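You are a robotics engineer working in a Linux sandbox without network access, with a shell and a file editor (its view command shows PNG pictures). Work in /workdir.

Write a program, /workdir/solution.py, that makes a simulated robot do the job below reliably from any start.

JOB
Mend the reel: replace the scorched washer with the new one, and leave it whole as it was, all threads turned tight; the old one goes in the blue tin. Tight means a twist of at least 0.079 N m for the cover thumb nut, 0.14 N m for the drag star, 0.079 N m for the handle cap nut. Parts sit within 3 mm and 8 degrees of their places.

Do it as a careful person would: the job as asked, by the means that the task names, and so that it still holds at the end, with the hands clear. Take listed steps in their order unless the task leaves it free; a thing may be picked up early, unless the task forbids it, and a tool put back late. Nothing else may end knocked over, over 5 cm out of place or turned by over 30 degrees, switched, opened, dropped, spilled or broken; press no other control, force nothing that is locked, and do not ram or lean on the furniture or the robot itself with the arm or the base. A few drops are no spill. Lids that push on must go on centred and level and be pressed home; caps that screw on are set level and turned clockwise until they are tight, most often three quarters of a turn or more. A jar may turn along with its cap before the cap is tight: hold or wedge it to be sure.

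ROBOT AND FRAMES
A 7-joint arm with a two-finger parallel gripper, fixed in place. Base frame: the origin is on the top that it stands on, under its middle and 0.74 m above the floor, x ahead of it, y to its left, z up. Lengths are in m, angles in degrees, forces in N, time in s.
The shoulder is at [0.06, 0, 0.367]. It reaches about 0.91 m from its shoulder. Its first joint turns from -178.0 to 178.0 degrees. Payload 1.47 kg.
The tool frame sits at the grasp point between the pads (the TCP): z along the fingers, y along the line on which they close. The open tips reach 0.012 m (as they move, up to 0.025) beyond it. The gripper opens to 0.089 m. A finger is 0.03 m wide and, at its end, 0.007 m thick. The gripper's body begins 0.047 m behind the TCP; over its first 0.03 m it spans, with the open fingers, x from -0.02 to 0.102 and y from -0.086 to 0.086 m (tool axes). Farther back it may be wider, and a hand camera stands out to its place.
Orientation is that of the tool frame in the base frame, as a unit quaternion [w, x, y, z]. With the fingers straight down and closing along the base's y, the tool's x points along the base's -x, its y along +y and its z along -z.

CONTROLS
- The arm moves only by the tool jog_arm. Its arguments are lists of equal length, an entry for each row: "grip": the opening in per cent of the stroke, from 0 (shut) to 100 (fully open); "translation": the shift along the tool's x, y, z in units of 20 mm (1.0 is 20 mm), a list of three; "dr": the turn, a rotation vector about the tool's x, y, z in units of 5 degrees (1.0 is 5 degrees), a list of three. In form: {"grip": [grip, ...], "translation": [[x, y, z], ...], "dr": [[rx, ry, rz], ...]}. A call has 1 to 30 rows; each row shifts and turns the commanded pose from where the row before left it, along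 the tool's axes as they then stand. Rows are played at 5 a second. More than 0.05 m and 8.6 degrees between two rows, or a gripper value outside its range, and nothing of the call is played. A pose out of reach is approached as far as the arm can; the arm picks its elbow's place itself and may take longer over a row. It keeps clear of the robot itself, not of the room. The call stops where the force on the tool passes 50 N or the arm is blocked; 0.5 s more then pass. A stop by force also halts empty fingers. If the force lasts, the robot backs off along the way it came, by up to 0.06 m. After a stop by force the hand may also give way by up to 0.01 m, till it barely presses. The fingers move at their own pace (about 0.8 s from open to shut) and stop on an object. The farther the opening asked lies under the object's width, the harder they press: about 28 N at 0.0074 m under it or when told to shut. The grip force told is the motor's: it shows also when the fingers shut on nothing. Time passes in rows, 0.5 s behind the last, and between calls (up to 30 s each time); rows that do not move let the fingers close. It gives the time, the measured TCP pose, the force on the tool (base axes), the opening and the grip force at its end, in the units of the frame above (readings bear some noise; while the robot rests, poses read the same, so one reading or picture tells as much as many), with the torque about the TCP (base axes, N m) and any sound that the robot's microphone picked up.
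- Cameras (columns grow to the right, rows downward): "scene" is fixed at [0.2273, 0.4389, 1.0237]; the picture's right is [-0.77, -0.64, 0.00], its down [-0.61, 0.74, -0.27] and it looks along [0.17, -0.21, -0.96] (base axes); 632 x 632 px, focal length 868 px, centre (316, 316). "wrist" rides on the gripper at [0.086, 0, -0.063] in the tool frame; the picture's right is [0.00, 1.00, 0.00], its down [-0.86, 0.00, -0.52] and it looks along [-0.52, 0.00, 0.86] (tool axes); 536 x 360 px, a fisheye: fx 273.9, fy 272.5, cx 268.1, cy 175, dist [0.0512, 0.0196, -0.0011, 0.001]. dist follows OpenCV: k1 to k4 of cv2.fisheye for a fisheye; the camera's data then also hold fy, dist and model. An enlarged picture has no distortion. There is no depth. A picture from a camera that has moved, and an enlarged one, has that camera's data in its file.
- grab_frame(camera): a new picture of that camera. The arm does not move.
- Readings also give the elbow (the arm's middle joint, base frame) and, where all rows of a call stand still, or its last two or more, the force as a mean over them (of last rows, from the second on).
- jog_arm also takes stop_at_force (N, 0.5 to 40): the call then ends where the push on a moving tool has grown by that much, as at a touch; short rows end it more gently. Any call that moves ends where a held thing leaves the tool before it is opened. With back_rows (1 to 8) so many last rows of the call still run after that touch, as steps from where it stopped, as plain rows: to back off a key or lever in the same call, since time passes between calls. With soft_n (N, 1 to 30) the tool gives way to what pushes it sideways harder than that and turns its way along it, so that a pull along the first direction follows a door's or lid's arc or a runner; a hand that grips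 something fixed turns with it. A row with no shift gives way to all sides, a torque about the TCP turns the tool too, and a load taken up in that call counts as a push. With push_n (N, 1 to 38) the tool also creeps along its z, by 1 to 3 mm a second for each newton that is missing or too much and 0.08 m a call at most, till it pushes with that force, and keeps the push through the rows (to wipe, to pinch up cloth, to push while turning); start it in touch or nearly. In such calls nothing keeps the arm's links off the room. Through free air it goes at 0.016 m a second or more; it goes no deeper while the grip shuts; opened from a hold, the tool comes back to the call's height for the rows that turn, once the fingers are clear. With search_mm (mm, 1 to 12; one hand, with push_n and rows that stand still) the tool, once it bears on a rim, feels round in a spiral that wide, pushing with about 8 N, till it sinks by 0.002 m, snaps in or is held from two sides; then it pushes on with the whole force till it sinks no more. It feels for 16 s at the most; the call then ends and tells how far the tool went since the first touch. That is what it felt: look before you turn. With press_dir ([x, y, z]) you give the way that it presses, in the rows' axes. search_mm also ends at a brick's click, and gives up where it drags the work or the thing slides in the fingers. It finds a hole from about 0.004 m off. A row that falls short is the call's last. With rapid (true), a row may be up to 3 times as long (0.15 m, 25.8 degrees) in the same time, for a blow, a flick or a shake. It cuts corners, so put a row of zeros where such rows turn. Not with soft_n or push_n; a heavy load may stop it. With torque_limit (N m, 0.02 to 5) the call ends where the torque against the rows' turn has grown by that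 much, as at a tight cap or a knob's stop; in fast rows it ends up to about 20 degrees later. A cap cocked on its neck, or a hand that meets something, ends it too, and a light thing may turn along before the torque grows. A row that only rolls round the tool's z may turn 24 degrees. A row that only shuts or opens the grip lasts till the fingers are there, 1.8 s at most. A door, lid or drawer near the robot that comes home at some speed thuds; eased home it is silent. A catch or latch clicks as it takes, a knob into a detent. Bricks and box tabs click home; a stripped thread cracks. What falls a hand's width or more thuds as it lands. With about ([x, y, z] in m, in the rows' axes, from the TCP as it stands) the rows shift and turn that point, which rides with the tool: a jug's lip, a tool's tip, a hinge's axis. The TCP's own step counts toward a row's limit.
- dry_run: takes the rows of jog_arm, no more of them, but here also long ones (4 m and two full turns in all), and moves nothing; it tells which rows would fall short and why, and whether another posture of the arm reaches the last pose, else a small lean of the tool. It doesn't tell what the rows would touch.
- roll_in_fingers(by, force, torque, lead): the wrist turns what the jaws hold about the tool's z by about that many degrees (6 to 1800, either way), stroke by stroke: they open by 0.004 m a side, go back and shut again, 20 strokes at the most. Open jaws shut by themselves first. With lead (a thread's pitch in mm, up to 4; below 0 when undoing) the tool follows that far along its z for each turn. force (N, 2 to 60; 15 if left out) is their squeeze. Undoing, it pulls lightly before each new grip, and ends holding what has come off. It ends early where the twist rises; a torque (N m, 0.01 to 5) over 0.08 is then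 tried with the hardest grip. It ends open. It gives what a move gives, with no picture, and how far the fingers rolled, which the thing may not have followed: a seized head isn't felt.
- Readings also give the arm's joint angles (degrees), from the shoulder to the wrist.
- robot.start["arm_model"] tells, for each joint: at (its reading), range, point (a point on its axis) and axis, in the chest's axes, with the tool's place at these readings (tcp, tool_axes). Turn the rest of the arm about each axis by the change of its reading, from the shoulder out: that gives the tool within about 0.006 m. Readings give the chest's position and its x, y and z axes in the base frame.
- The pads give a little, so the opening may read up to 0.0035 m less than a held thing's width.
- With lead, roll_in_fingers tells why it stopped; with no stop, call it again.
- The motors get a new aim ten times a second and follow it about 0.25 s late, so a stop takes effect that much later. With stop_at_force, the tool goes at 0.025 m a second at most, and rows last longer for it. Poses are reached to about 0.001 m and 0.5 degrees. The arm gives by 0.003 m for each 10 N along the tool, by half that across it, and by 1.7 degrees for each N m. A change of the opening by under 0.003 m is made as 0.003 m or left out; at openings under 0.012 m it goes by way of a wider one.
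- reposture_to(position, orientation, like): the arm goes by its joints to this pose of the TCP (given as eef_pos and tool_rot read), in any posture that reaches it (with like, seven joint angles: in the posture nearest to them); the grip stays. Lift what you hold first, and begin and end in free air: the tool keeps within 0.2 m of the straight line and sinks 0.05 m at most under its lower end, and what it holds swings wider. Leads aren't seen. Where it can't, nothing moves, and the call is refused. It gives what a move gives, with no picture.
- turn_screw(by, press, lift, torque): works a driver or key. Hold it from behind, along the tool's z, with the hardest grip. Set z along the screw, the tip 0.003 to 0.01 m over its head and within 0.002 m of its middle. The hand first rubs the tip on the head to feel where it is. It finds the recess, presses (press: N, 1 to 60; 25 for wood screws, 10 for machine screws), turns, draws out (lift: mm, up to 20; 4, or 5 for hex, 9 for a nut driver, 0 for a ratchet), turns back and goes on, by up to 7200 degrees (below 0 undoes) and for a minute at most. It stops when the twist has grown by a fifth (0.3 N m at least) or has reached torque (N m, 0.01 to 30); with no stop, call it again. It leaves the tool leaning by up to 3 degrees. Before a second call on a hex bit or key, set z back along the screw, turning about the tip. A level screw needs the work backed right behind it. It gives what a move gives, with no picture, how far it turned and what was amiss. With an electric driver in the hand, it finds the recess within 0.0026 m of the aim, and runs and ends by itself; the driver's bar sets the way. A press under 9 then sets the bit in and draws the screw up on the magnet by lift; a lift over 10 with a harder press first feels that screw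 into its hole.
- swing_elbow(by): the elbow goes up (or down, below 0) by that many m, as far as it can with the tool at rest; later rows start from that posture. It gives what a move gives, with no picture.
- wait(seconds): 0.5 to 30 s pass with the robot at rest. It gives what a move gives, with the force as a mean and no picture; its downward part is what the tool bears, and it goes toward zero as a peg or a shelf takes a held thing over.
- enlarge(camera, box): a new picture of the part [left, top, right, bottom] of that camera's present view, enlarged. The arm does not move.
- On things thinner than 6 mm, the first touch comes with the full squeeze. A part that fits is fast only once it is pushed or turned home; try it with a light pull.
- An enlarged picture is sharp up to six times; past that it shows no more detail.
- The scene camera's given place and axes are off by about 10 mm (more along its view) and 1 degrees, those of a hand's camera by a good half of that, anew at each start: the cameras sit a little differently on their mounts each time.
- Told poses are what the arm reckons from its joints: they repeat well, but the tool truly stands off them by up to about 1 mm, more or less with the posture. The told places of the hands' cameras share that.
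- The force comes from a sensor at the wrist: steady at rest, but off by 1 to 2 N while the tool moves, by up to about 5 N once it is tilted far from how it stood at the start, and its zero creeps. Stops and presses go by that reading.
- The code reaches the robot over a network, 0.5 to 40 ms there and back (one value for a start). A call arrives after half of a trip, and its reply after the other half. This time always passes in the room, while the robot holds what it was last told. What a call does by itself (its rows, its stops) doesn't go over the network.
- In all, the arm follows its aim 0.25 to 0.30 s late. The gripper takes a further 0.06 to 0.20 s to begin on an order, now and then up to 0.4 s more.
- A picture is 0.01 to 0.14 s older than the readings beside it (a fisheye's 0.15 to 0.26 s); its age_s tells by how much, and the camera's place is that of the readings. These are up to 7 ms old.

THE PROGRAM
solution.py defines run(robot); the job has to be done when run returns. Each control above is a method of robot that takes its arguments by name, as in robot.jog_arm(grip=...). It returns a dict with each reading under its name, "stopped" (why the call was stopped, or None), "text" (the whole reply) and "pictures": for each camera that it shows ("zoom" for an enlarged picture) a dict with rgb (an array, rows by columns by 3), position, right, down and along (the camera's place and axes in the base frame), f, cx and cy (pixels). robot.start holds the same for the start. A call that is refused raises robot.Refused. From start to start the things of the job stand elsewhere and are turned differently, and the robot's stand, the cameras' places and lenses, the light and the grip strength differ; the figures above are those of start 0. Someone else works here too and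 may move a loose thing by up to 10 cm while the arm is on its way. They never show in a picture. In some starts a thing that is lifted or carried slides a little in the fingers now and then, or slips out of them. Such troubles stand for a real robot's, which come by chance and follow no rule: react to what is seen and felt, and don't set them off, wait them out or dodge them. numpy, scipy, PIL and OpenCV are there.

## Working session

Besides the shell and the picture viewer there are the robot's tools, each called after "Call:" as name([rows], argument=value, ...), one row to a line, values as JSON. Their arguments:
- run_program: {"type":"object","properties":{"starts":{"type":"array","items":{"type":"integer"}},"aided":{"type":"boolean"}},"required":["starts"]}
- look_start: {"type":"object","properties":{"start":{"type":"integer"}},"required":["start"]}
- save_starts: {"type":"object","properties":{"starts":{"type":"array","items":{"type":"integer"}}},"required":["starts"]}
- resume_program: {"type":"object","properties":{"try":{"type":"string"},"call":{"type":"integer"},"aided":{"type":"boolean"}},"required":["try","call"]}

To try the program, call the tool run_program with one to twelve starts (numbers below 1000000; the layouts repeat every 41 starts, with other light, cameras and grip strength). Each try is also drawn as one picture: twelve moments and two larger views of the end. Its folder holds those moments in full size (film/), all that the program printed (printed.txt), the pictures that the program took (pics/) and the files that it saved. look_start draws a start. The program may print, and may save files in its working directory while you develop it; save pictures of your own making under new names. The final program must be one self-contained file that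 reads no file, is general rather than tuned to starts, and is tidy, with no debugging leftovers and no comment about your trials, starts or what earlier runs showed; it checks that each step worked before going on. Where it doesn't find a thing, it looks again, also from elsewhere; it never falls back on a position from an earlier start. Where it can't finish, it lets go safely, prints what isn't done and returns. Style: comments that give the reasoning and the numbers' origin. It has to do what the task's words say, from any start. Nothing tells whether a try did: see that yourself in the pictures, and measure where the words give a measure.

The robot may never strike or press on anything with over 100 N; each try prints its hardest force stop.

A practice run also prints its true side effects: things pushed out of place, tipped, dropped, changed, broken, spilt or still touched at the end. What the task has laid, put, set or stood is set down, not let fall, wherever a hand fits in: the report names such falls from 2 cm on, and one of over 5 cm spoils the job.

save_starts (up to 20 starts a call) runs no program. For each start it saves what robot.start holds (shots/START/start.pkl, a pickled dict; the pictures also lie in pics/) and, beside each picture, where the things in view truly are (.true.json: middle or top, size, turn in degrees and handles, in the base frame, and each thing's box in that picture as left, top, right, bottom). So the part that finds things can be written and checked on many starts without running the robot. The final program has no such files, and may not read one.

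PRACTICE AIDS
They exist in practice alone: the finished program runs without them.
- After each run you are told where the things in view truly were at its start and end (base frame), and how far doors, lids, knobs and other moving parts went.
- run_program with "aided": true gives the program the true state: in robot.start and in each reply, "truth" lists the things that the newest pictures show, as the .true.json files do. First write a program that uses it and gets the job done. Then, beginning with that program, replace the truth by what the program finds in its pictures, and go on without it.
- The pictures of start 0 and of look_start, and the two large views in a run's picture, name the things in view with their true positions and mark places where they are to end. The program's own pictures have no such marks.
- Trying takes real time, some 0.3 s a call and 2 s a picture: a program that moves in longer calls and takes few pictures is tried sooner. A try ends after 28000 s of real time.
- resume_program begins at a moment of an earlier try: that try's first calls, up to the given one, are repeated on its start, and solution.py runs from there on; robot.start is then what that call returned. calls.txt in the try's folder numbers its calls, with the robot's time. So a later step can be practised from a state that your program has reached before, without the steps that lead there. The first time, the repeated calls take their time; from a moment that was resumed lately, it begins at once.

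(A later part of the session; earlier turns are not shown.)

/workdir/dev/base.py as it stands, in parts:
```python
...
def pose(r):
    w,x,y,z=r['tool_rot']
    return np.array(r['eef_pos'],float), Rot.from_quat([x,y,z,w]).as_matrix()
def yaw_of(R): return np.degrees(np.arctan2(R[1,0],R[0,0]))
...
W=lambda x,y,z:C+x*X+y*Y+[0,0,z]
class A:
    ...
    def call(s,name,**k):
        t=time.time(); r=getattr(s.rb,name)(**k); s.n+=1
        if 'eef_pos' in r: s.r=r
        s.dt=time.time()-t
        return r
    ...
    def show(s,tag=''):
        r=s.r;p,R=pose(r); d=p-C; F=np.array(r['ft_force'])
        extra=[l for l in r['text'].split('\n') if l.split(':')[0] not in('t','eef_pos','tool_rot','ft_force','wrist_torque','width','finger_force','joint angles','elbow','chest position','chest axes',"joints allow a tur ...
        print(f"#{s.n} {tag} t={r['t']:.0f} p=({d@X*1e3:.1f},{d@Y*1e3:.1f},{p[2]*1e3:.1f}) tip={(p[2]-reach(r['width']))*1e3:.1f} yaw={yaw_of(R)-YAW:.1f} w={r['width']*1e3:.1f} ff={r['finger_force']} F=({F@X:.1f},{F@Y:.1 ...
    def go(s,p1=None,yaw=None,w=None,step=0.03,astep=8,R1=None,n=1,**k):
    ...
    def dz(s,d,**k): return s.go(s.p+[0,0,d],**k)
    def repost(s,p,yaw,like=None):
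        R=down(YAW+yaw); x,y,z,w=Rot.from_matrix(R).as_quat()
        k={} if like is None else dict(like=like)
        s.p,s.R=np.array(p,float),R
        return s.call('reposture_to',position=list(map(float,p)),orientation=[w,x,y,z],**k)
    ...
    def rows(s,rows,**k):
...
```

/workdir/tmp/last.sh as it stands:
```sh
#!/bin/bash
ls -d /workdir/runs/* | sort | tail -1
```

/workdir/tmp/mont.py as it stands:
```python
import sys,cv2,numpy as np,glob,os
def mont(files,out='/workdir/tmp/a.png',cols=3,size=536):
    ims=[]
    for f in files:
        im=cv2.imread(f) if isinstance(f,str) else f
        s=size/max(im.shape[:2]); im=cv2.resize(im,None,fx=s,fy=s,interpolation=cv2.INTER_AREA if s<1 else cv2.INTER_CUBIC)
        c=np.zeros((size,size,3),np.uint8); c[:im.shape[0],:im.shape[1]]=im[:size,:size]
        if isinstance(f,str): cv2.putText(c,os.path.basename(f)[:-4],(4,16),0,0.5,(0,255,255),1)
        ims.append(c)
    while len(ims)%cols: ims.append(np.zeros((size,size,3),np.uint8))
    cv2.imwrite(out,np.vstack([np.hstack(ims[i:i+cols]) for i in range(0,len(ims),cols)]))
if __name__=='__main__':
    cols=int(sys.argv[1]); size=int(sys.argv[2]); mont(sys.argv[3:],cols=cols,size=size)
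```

```bash
cd /workdir; L=$(tmp/last.sh); echo $L; head -60 $L/printed.txt | cut -c1-135; ls $L/pics/*zoom.png | wc -l;  python3 tmp/mont.py 6 330 $(ls $L/pics/*zoom.png | head -30)
```

```text
/workdir/runs/013_start13
#5 set t=423 p=(130.1,49.9,46.5) tip=24.6 yaw=-0.2 w=56.0 ff=27.4 F=(-0.4,-0.1,0.1) Tz=0.0 stopped in row 7: the force on the tool chan
#26 sleeve t=444 p=(28.1,-0.6,137.8) tip=112.4 yaw=2.7 w=23.6 ff=0.0 F=(0.1,0.1,0.2) Tz=0.0 
#27 grip t=445 p=(28.0,-0.4,138.0) tip=112.7 yaw=2.7 w=13.2 ff=20.3 F=(-0.1,0.8,0.4) Tz=0.0 mean force: [-0.26, -0.3, 0.31]
#30 lift t=450 p=(27.5,-0.9,192.9) tip=167.6 yaw=2.7 w=13.2 ff=20.8 F=(-0.2,0.2,0.2) Tz=-0.01 
#38 set t=459 p=(100.5,-140.2,56.1) tip=30.8 yaw=0.3 w=13.2 ff=20.4 F=(-0.1,-0.2,0.3) Tz=0.0 stopped in row 9: the force on the tool ch
#65 nut t=486 p=(-18.7,-38.2,134.3) tip=108.9 yaw=-87.7 w=23.6 ff=0.0 F=(-0.4,0.1,0.0) Tz=0.0 
#66 close cmd 0.1335 t=487 p=(-18.9,-38.3,134.8) tip=109.3 yaw=-87.7 w=15.9 ff=20.4 F=(-0.7,0.3,0.0) Tz=0.0 mean force: [0.28, -0.67, -
#67 break t=488 p=(-18.9,-38.3,134.8) tip=109.3 yaw=-86.2 w=15.9 ff=20.6 F=(-0.1,0.2,0.1) Tz=-0.03 
#68 break t=489 p=(-18.9,-38.3,134.8) tip=109.3 yaw=-84.6 w=15.9 ff=20.6 F=(-0.5,-0.1,0.3) Tz=-0.03 
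#69 break t=489 p=(-18.9,-38.3,134.8) tip=109.3 yaw=-83.0 w=15.9 ff=20.6 F=(-0.5,-0.2,0.5) Tz=-0.02 
#70 turn t=492 p=(-18.9,-38.8,135.6) tip=110.1 yaw=92.8 w=15.9 ff=20.7 F=(-1.6,-2.1,0.1) Tz=-0.01 
#71 pull t=492 p=(-18.7,-38.7,135.8) tip=110.3 yaw=92.6 w=15.9 ff=20.2 F=(-1.9,-2.1,-1.3) Tz=-0.01 
#72 back t=493 p=(-18.7,-38.7,135.7) tip=110.2 yaw=92.6 w=15.9 ff=20.9 F=(-2.8,-1.1,0.3) Tz=0.01 
#73 return t=496 p=(-18.8,-37.8,135.7) tip=110.3 yaw=-87.9 w=24.0 ff=0.1 F=(-0.8,-0.3,0.3) Tz=0.0 
#74 close cmd 0.134 t=497 p=(-18.7,-37.7,135.8) tip=110.3 yaw=-87.6 w=15.9 ff=19.7 F=(-2.3,0.2,0.3) Tz=0.0 mean force: [0.81, -1.24, 0.
#75 turn t=499 p=(-19.2,-38.8,136.4) tip=110.9 yaw=92.8 w=15.9 ff=19.1 F=(-1.0,-2.0,0.2) Tz=-0.01 
#76 pull t=500 p=(-19.0,-38.7,136.5) tip=111.0 yaw=92.8 w=15.9 ff=19.3 F=(-1.7,-2.1,-1.3) Tz=0.0 
#77 back t=501 p=(-19.2,-38.8,136.4) tip=110.9 yaw=92.8 w=15.9 ff=19.3 F=(-1.6,-2.4,0.2) Tz=-0.01 
#78 return t=503 p=(-18.5,-37.8,136.4) tip=111.0 yaw=-87.9 w=24.0 ff=0.2 F=(-0.3,0.3,0.3) Tz=0.0 
#79 close cmd 0.1345 t=504 p=(-18.9,-38.0,136.3) tip=110.8 yaw=-87.8 w=15.9 ff=18.5 F=(-1.6,-0.4,0.3) Tz=-0.01 mean force: [0.73, -0.63
#80 turn t=507 p=(-18.8,-38.0,137.0) tip=111.5 yaw=92.8 w=15.9 ff=19.1 F=(-2.3,-1.8,0.1) Tz=-0.01 
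#81 pull t=508 p=(-18.9,-38.1,136.9) tip=111.4 yaw=92.6 w=15.9 ff=19.4 F=(-1.8,-0.9,-1.6) Tz=0.01 
#82 back t=508 p=(-18.9,-38.1,137.0) tip=111.5 yaw=92.6 w=15.9 ff=18.9 F=(-2.3,-1.1,0.1) Tz=0.0 
#83 return t=511 p=(-18.7,-37.8,137.0) tip=111.6 yaw=-87.7 w=24.0 ff=0.0 F=(-0.1,0.4,0.0) Tz=-0.01 
#84 nut 0 t=514 p=(-18.9,-38.5,137.8) tip=112.3 yaw=92.8 w=15.9 ff=19.0 F=(-1.4,-3.0,-0.1) Tz=0.01 
#88 nut 1 t=522 p=(-18.7,-38.5,139.0) tip=113.5 yaw=92.6 w=15.9 ff=19.5 F=(-1.3,-2.8,0.2) Tz=-0.01 
#92 nut 2 t=529 p=(-18.7,-38.3,139.4) tip=113.9 yaw=92.6 w=15.9 ff=19.5 F=(-1.6,-2.0,-0.2) Tz=0.01 
#96 nut 3 t=537 p=(-18.7,-38.4,140.8) tip=115.3 yaw=92.6 w=15.9 ff=19.2 F=(1.1,-1.6,0.9) Tz=0.01 
#100 nut 4 t=545 p=(-18.6,-38.7,142.0) tip=116.5 yaw=92.5 w=15.9 ff=19.0 F=(0.6,-2.5,0.8) Tz=-0.01 
#104 nut 5 t=554 p=(-19.3,-36.8,146.7) tip=121.8 yaw=93.0 w=7.2 ff=0.6 F=(0.4,-0.0,1.8) Tz=0.0 stopped in row 10: the held thing left t
free after 3.0 0.3
#115 set t=569 p=(19.2,-149.7,42.9) tip=18.0 yaw=-0.0 w=7.2 ff=0.1 F=(-0.4,0.2,0.5) Tz=0.0 stopped in row 12: the force on the tool cha
#133 nut t=591 p=(-24.0,34.9,134.1) tip=108.7 yaw=-87.6 w=24.4 ff=0.0 F=(-0.7,-0.1,0.1) Tz=0.0 
#134 nut 0 t=594 p=(-23.5,33.6,135.1) tip=109.6 yaw=92.8 w=15.9 ff=18.3 F=(-0.1,-3.8,0.2) Tz=-0.01 
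#140 nut 1 t=604 p=(-23.4,34.3,136.7) tip=111.2 yaw=92.5 w=15.9 ff=18.3 F=(0.1,0.0,0.0) Tz=0.01 
#144 nut 2 t=611 p=(-23.6,34.5,136.8) tip=111.3 yaw=92.5 w=15.9 ff=20.0 F=(-0.4,0.1,0.2) Tz=0.01 
#148 nut 3 t=619 p=(-23.1,34.6,137.6) tip=112.1 yaw=92.5 w=15.9 ff=19.5 F=(-1.6,1.8,-0.1) Tz=0.0 
#154 nut 4 t=628 p=(-23.5,34.4,138.9) tip=113.4 yaw=92.5 w=15.9 ff=18.5 F=(0.1,0.3,0.0) Tz=0.01 
#158 nut 5 t=636 p=(-23.5,34.9,139.8) tip=114.3 yaw=92.6 w=15.9 ff=19.2 F=(-0.8,0.3,0.2) Tz=-0.01 
#162 nut 6 t=644 p=(-23.5,34.4,140.7) tip=115.2 yaw=92.8 w=15.9 ff=18.9 F=(-0.5,0.1,0.2) Tz=0.01 
#166 nut 7 t=652 p=(-23.2,34.6,141.2) tip=115.7 yaw=92.6 w=15.9 ff=19.1 F=(-0.6,-0.3,0.0) Tz=0.0 
#170 nut 8 t=659 p=(-23.3,35.1,141.9) tip=116.4 yaw=92.6 w=15.9 ff=19.7 F=(-0.6,0.1,0.4) Tz=-0.01 
#176 nut 9 t=668 p=(-24.8,35.6,146.8) tip=121.9 yaw=-87.5 w=6.8 ff=0.1 F=(-0.5,-0.2,1.2) Tz=-0.01 stopped in row 1: the held thing left
free after 5.0 0.1
#187 set t=680 p=(-35.3,-145.7,81.6) tip=56.7 yaw=-0.2 w=6.0 ff=2.7 F=(2.1,-0.3,6.1) Tz=-0.02 stops so far: 1, the hardest at 52 N | st
#208 cover t=704 p=(-10.0,3.3,135.5) tip=110.3 yaw=2.4 w=30.4 ff=0.1 F=(0.1,0.0,0.7) Tz=-0.01 stops so far: 1, the hardest at 52 N | st
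#209 grip t=705 p=(-9.9,-0.3,135.4) tip=109.9 yaw=2.6 w=22.0 ff=24.0 F=(1.1,-3.5,1.4) Tz=-0.01 mean force: [1.04, 2.19, 1.22] | stops s
Traceback (most recent call last):
  File "solution.py", line 132, in run
    a.go(w=0.012); a.show('grip'); a.wrist(h=130)
                                   ~~~~~~~^^^^^^^
  File "solution.py", line 70, in wrist
    return s.call('enlarge',camera='wrist',box=[int(u[0]-h),int(u[1]-h),int(u[0]+h),int(u[1]+h)])
           ~~~~~~^^^^^^^^^^^^^^^^^^^^^^^^^^^^^^^^^^^^^^^^^^^^^^^^^^^^^^^^^^^^^^^^^^^^^^^^^^^^^^^^
  File "solution.py", line 27, in call
    t=time.time(); r=getattr(s.rb,name)(**k); s.n+=1
34
```

View /workdir/tmp/a.png

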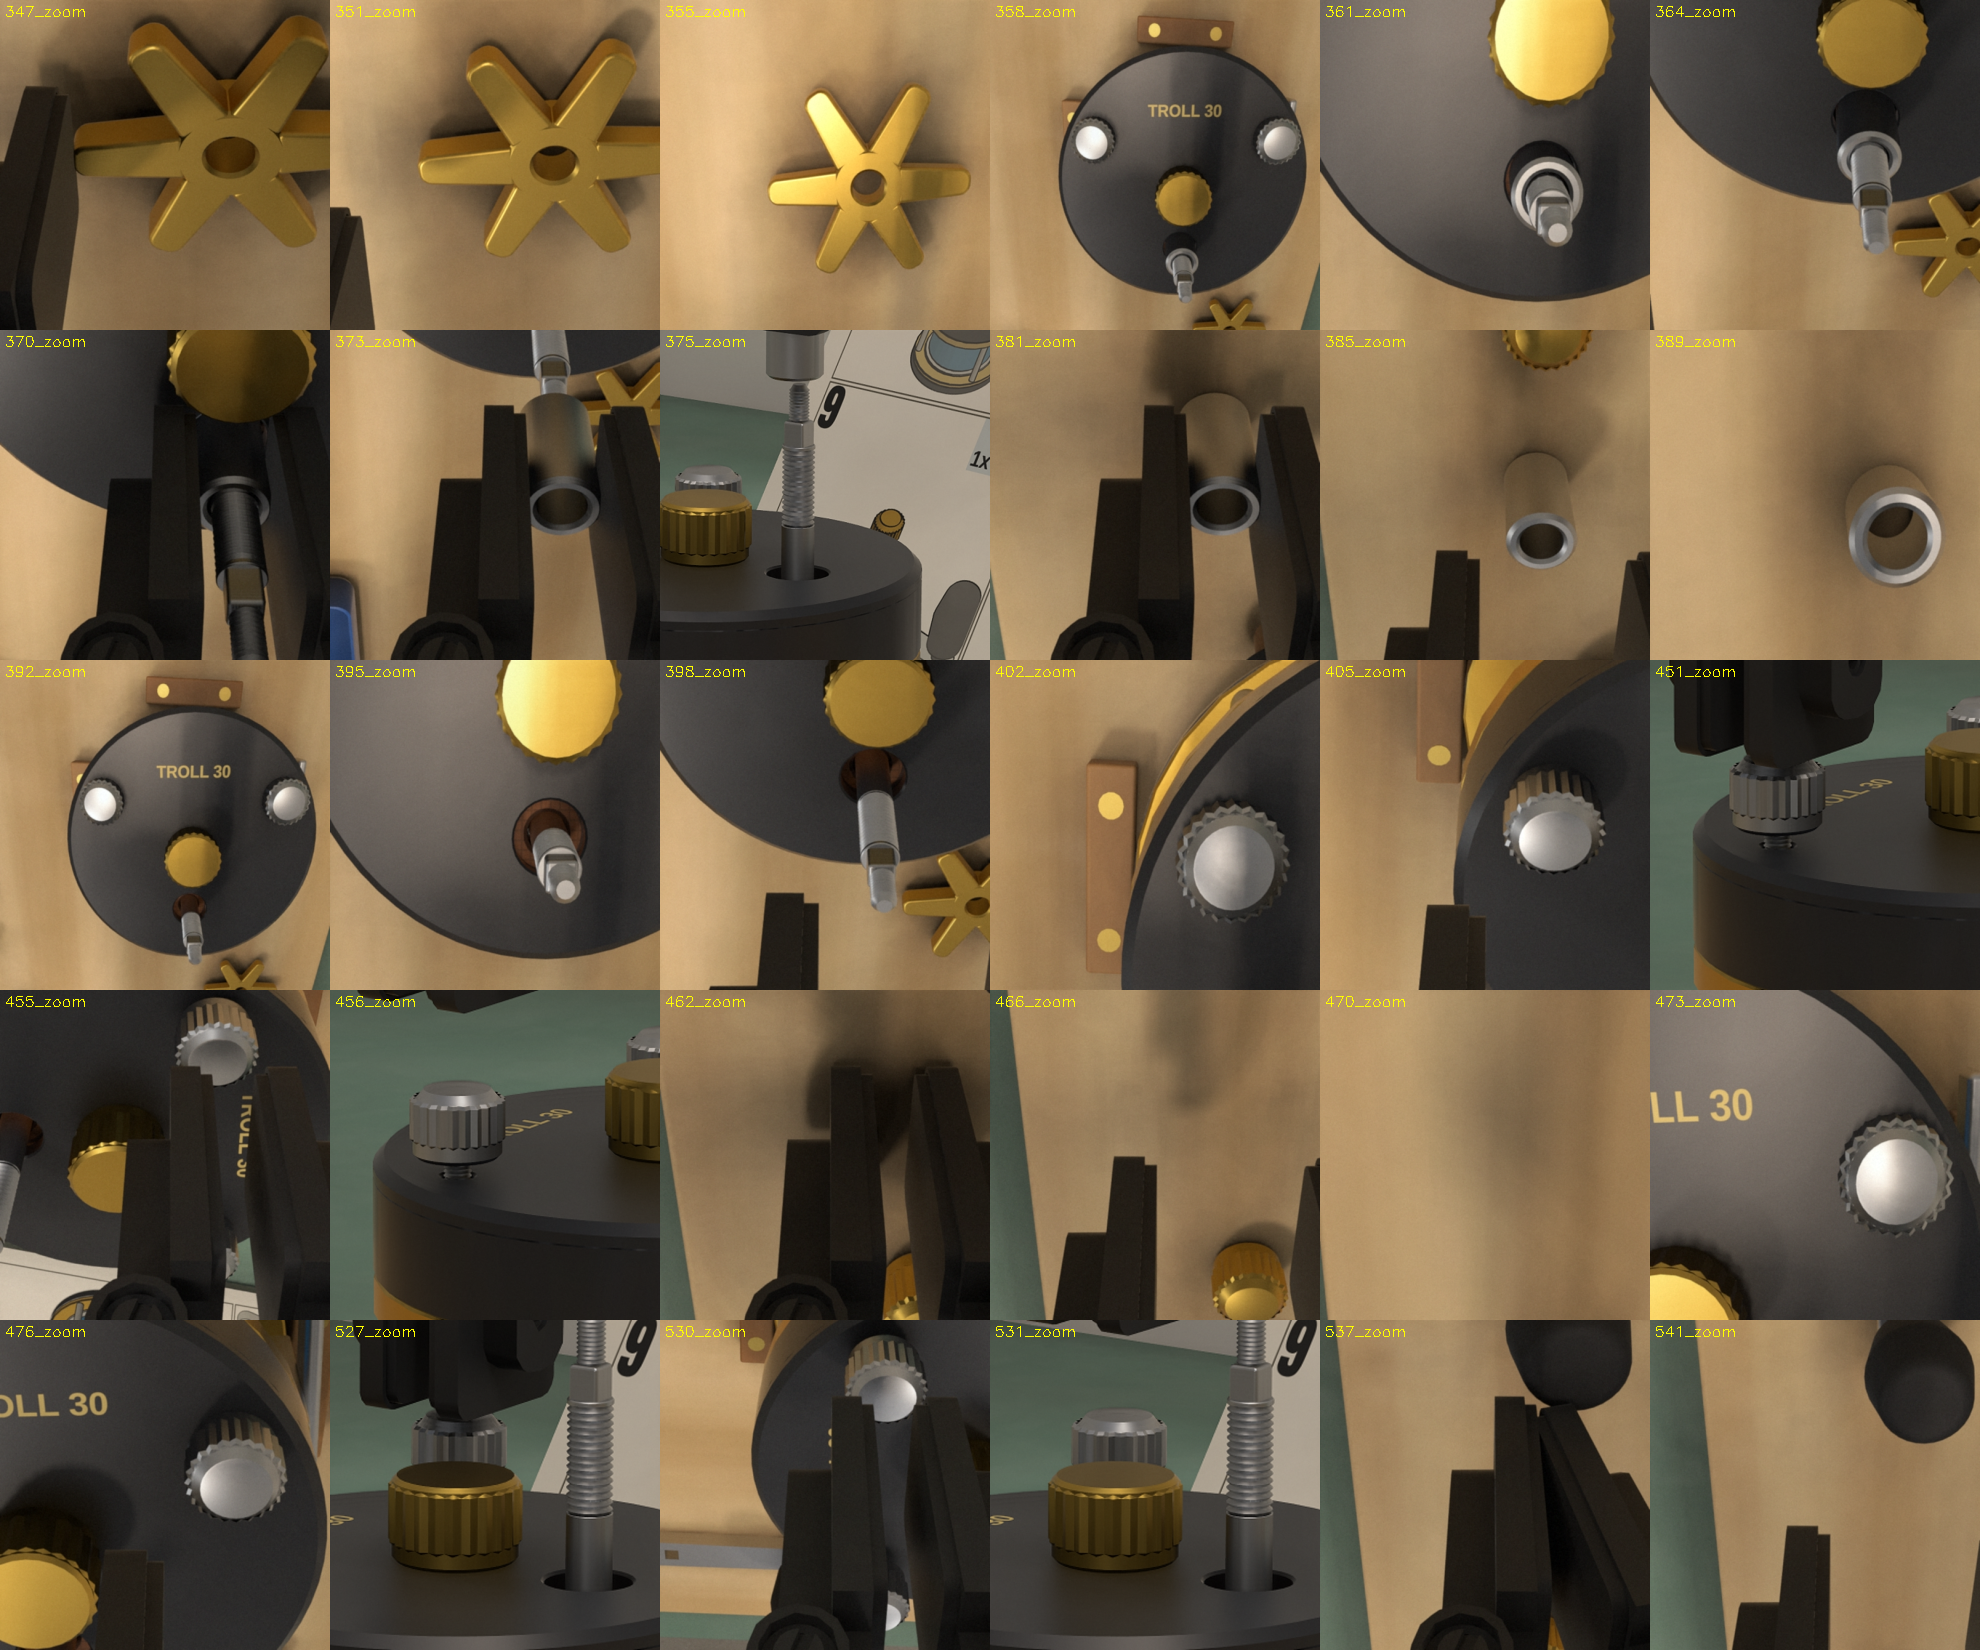

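```bash
cd /workdir; cat > dev/e8.py <<'E'
def run(robot):
    a=A(robot)
    a.repost(W(0.027,0,0.25),-90)
    def e(tag): print(tag,((np.array(a.r['eef_pos'])-a.p)*1e3).round(1),round(yaw_of(pose(a.r)[1])-yaw_of(a.R),2),a.r['t'],a.r['width'])
    e('start')
    for i in range(6):
        a.rows([(0.008,0,0)]+[(0.008,0.0005/8,22.5)]*8); a.rows([(0.024,0,0)]+[(0.024,0,-22.5)]*8)
    e('lead strokes')
    for i in range(6):
        a.rows([(0.024,0.001,0),(0.024,0,0),(0.024,0,0)]); a.rows([(0.024,-0.001,0)])
    e('pulls')
    a.go(yaw=0)
    for k in (dict(about=[0.004,0,0]),dict(about=[0.004,0,0],rapid=True)):
        try:
            a.call('jog_arm',grip=[30]*3,translation=[[0,0,0.005]]*3,dr=[[0,0,4.8]]*3,**k); a.show(str(k))
            a.call('jog_arm',grip=[30]*3,translation=[[0,0,-0.005]]*3,dr=[[0,0,-4.8]]*3,**k); a.show(str(k))
        except robot.Refused as x: print(k,x)
    for tr in ([0,0.08,0],[0,0,0.08],[0,0,0.2]):
        try:
            a.call('jog_arm',grip=[30]*2,translation=[tr,[-t for t in tr]],dr=[[0,0,4.8],[0,0,-4.8]]); a.show(str(tr))
        except robot.Refused as x: print(tr,x)
    a.go(W(0.027,0,0.21),-18,w=0.024)
    a.go(W(0.027,0,0.147+0.0255),step=0.004); e('down')
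    for i in range(5):
        a.rows([(0.008,0,0)]+[(0.008,0.00005,18)]*2); e('turn')
        a.rows([(0.008,0.001,0),(0.008,0,0),(0.008,0,0)]); e(f"pull {a.r['ft_force']}")
        a.rows([(0.008,-0.001,0)]); e(f"back {a.r['ft_force']}")
        a.rows([(0.022,0,0)]+[(0.022,0,-18)]*2); e('open')
    for i in range(3):
        a.rows(([(0.008,0,0)]+[(0.008,0.00005,18)]*2+[(0.022,0,0)]+[(0.022,0,-18)]*2)*5); e('5 strokes '+str(a.r['stopped']))
    a.go(w=0.024); a.dz(0.05); e('up')
E
cat dev/base.py dev/e8.py > solution.py
```

```text
(no output)
```

Call:
run_program(starts=[13])

```text
start 13: the program ran to its end; ended at 120 s after 60 calls; force stops 0; side effects: none; picture: runs/014_start13/film.png
truly, at the start (base frame, m): new washer middle [0.269, -0.283, 0.033], turned 135.0 degrees; reel side cover middle [0.308, -0.484, 0.103], turned 135.0 degrees; drag sleeve middle [0.289, -0.465, 0.112], turned 135.0 degrees; reel handle middle [0.277, -0.453, 0.159], turned 135.0 degrees; cover thumb nut middle [0.349, -0.474, 0.112], turned 135.0 degrees; cover thumb nut middle [0.298, -0.525, 0.112], turned 135.0 degrees; drag star middle [0.289, -0.465, 0.129], turned 135.0 degrees; handle cap nut middle [0.289, -0.465, 0.151], turned 135.0 degrees; tin top [0.177, -0.191, 0.022], turned 135.0 degrees; trolling reel frame middle [0.306, -0.486, 0.086], turned 135.0 degrees; reel project board middle [0.336, -0.456, 0.018], turned 135.0 degrees; blue tin middle [0.177, -0.191, 0.029], turned 135.0 degrees
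truly, at the end (base frame, m): new washer middle [0.269, -0.283, 0.033], turned 135.0 degrees; reel side cover middle [0.307, -0.484, 0.103], turned 136.0 degrees; drag sleeve middle [0.288, -0.465, 0.112], turned 136.0 degrees; reel handle middle [0.276, -0.453, 0.159], turned 135.0 degrees; cover thumb nut middle [0.348, -0.474, 0.112], turned 136.0 degrees; cover thumb nut middle [0.298, -0.525, 0.112], turned 136.0 degrees; drag star middle [0.288, -0.465, 0.129], turned 136.0 degrees; handle cap nut middle [0.288, -0.465, 0.152], turned 93.0 degrees; tin top [0.177, -0.191, 0.022], turned 135.0 degrees; trolling reel frame middle [0.306, -0.485, 0.086], turned 136.0 degrees; reel project board middle [0.336, -0.456, 0.018], turned 135.0 degrees; reel leaflet middle [0.069, -0.637, 0.133], turned 122.0 degrees; blue tin middle [0.177, -0.191, 0.029], turned 135.0 degrees; flasher project board middle [0.244, -0.548, -0.163], turned 135.0 degrees
start [-0.  -0.4 -0.3] 0.18 1.9 0.0888
lead strokes [-0.3 -0.3  1.6] -0.33 35.3 0.0244
pulls [-0.6 -0.3  2.3] 0.03 46.6 0.0244
#27 {'about': [0.004, 0, 0]} t=51 p=(24.0,-4.2,254.5) tip=229.2 yaw=-72.0 w=27.2 ff=0.0 F=(0.1,-0.1,0.0) Tz=0.0 
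#28 {'about': [0.004, 0, 0]} t=52 p=(27.1,-0.9,254.8) tip=229.5 yaw=0.4 w=27.2 ff=0.2 F=(-0.4,0.4,-0.1) Tz=0.0 
#29 {'about': [0.004, 0, 0], 'rapid': True} t=53 p=(24.0,-4.0,254.8) tip=229.5 yaw=-72.1 w=27.2 ff=0.0 F=(-0.4,-0.3,0.1) Tz=0.0 
#30 {'about': [0.004, 0, 0], 'rapid': True} t=54 p=(26.7,-0.3,255.0) tip=229.7 yaw=0.3 w=27.2 ff=0.0 F=(0.4,0.1,0.5) Tz=0.01 
#31 [0, 0.08, 0] t=55 p=(26.2,-0.1,255.2) tip=229.9 yaw=0.1 w=27.2 ff=0.0 F=(-0.2,-0.1,0.0) Tz=0.0 
#32 [0, 0, 0.08] t=56 p=(26.5,0.2,254.7) tip=229.4 yaw=0.1 w=27.2 ff=0.0 F=(0.0,0.1,-0.2) Tz=0.0 
[0, 0, 0.2] row 1 steps farther than a row can; nothing moved
down [ 0.5 -0.8  1.2] 0.33 59.7 0.0244
turn [1.2 0.1 1.2] 0.29 61.5 0.0159
pull [2.0, 1.1, -2.0] [1.  0.  0.2] 0.29 62.6 0.0159
back [0.4, 2.9, 0.8] [1.  0.  1.2] 0.29 63.3 0.0159
open [0.1 0.2 1.3] -0.03 64.7 0.022
turn [ 1.  -0.1  1.4] 0.07 66.0 0.0159
pull [2.4, 1.3, -2.1] [ 0.9 -0.1  0.4] 0.07 67.2 0.0159
back [0.6, 3.1, 0.5] [ 1.  -0.1  1.4] 0.07 67.9 0.0159
open [-0.3 -1.   1.2] -0.34 69.5 0.022
turn [0.4 0.4 1.5] 0.4 71.1 0.0159
pull [-0.2, 2.4, -1.8] [0.3 0.2 0.5] 0.29 72.2 0.0159
back [-0.7, 3.3, 0.2] [0.3 0.2 1.5] 0.29 73.0 0.0159
open [-0.4 -0.9  2.1] -0.34 74.3 0.022
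turn [1.4 0.  2. ] 0.29 75.9 0.0159
pull [2.7, 1.1, -2.2] [ 1.3 -0.1  1. ] 0.29 77.0 0.0159
back [2.3, 2.1, -0.1] [ 1.3 -0.1  2. ] 0.29 77.8 0.0159
open [ 0.5 -0.9  2.2] -0.09 79.1 0.022
turn [1.  0.1 2.1] 0.04 80.4 0.0159
pull [3.3, 0.3, -1.2] [0.9 0.1 1.1] 0.04 81.6 0.0159
back [1.5, 2.1, 0.9] [1.  0.  2.1] -0.07 82.3 0.0159
open [ 0.1 -0.6  2.3] -0.09 84.0 0.022
5 strokes None [ 0.5 -1.1  2.4] -0.09 95.4 0.022
5 strokes None [ 0.3 -0.7  2.9] -0.18 106.3 0.0216
5 strokes None [ 0.8 -1.3  3.1] -0.09 117.5 0.022
up [ 0.4 -0.3  3.4] -0.09 119.7 0.0248
```

```bash
cd /workdir; cat > dev/e9.py <<'E'
def run(robot):
    a=A(robot)
    a.repost(W(0.027,-0.05,0.28),0)
    def t(tr,dr=(0,0,0),reps=3):
        p0,R0=pose(a.r)
        for i in range(reps): a.call('jog_arm',grip=[100]*30,translation=[[x/20 for x in tr]]*30,dr=[[x/5 for x in dr]]*30)
        p1,R1=pose(a.r)
        print(tr,dr,'per row',(R0.T@(p1-p0)*1e3/30/reps).round(3),(np.degrees(Rot.from_matrix(R0.T@R1).as_rotvec())/30/reps).round(4))
    t((0.1,0,0)); t((-0.14,0,0)); t((0.06,0,0)); t((0,0,0.06)); t((0,0,-0.04)); t((0,0,-0.14)); t((0,0,0),(0,0,0.03)); t((0,0,0),(0,0,-0.1)); t((0,0,0),(0.02,0,0)); t((0,0,0),(-0.004,0,0))
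E
cat dev/base.py dev/e9.py > solution.py
```

```text
(no output)
```

Call:
run_program(starts=[13])

```text
start 13: the program ran to its end; ended at 200 s after 31 calls; force stops 0; side effects: none; picture: runs/015_start13/film.png
truly, at the start (base frame, m): new washer middle [0.269, -0.283, 0.033], turned 135.0 degrees; reel side cover middle [0.308, -0.484, 0.103], turned 135.0 degrees; drag sleeve middle [0.289, -0.465, 0.112], turned 135.0 degrees; reel handle middle [0.277, -0.453, 0.159], turned 135.0 degrees; cover thumb nut middle [0.349, -0.474, 0.112], turned 135.0 degrees; cover thumb nut middle [0.298, -0.525, 0.112], turned 135.0 degrees; drag star middle [0.289, -0.465, 0.129], turned 135.0 degrees; handle cap nut middle [0.289, -0.465, 0.151], turned 135.0 degrees; tin top [0.177, -0.191, 0.022], turned 135.0 degrees; trolling reel frame middle [0.306, -0.486, 0.086], turned 135.0 degrees; reel project board middle [0.336, -0.456, 0.018], turned 135.0 degrees; blue tin middle [0.177, -0.191, 0.029], turned 135.0 degrees
truly, at the end (base frame, m): new washer middle [0.269, -0.283, 0.033], turned 135.0 degrees; reel side cover middle [0.308, -0.484, 0.103], turned 135.0 degrees; drag sleeve middle [0.289, -0.465, 0.112], turned 135.0 degrees; reel handle middle [0.277, -0.453, 0.159], turned 135.0 degrees; cover thumb nut middle [0.349, -0.474, 0.112], turned 135.0 degrees; cover thumb nut middle [0.298, -0.525, 0.112], turned 135.0 degrees; drag star middle [0.289, -0.465, 0.129], turned 135.0 degrees; handle cap nut middle [0.289, -0.465, 0.151], turned 135.0 degrees; tin top [0.177, -0.191, 0.022], turned 135.0 degrees; trolling reel frame middle [0.306, -0.486, 0.086], turned 135.0 degrees; reel project board middle [0.336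, -0.456, 0.018], turned 135.0 degrees; reel leaflet middle [0.069, -0.637, 0.133], turned 122.0 degrees; blue tin middle [0.177, -0.191, 0.029], turned 135.0 degrees
(0.1, 0, 0) (0, 0, 0) per row [ 0.087 -0.009  0.004] [-0.     -0.      0.0017]
(-0.14, 0, 0) (0, 0, 0) per row [-0.09   0.008  0.002] [0. 0. 0.]
(0.06, 0, 0) (0, 0, 0) per row [ 0.092 -0.004 -0.007] [0. 0. 0.]
(0, 0, 0.06) (0, 0, 0) per row [-0.001  0.001  0.102] [0. 0. 0.]
(0, 0, -0.04) (0, 0, 0) per row [0. 0. 0.] [0. 0. 0.]
(0, 0, -0.14) (0, 0, 0) per row [ 0.001 -0.002 -0.097] [0. 0. 0.]
(0, 0, 0) (0, 0, 0.03) per row [ 0.    0.   -0.01] [-0.     -0.      0.0263]
(0, 0, 0) (0, 0, -0.1) per row [0.002 0.001 0.006] [ 0.0006  0.0013 -0.1   ]
(0, 0, 0) (0.02, 0, 0) per row [0.002 0.004 0.001] [ 0.0169 -0.0019  0.0012]
(0, 0, 0) (-0.004, 0, 0) per row [0. 0. 0.] [0. 0. 0.]
```

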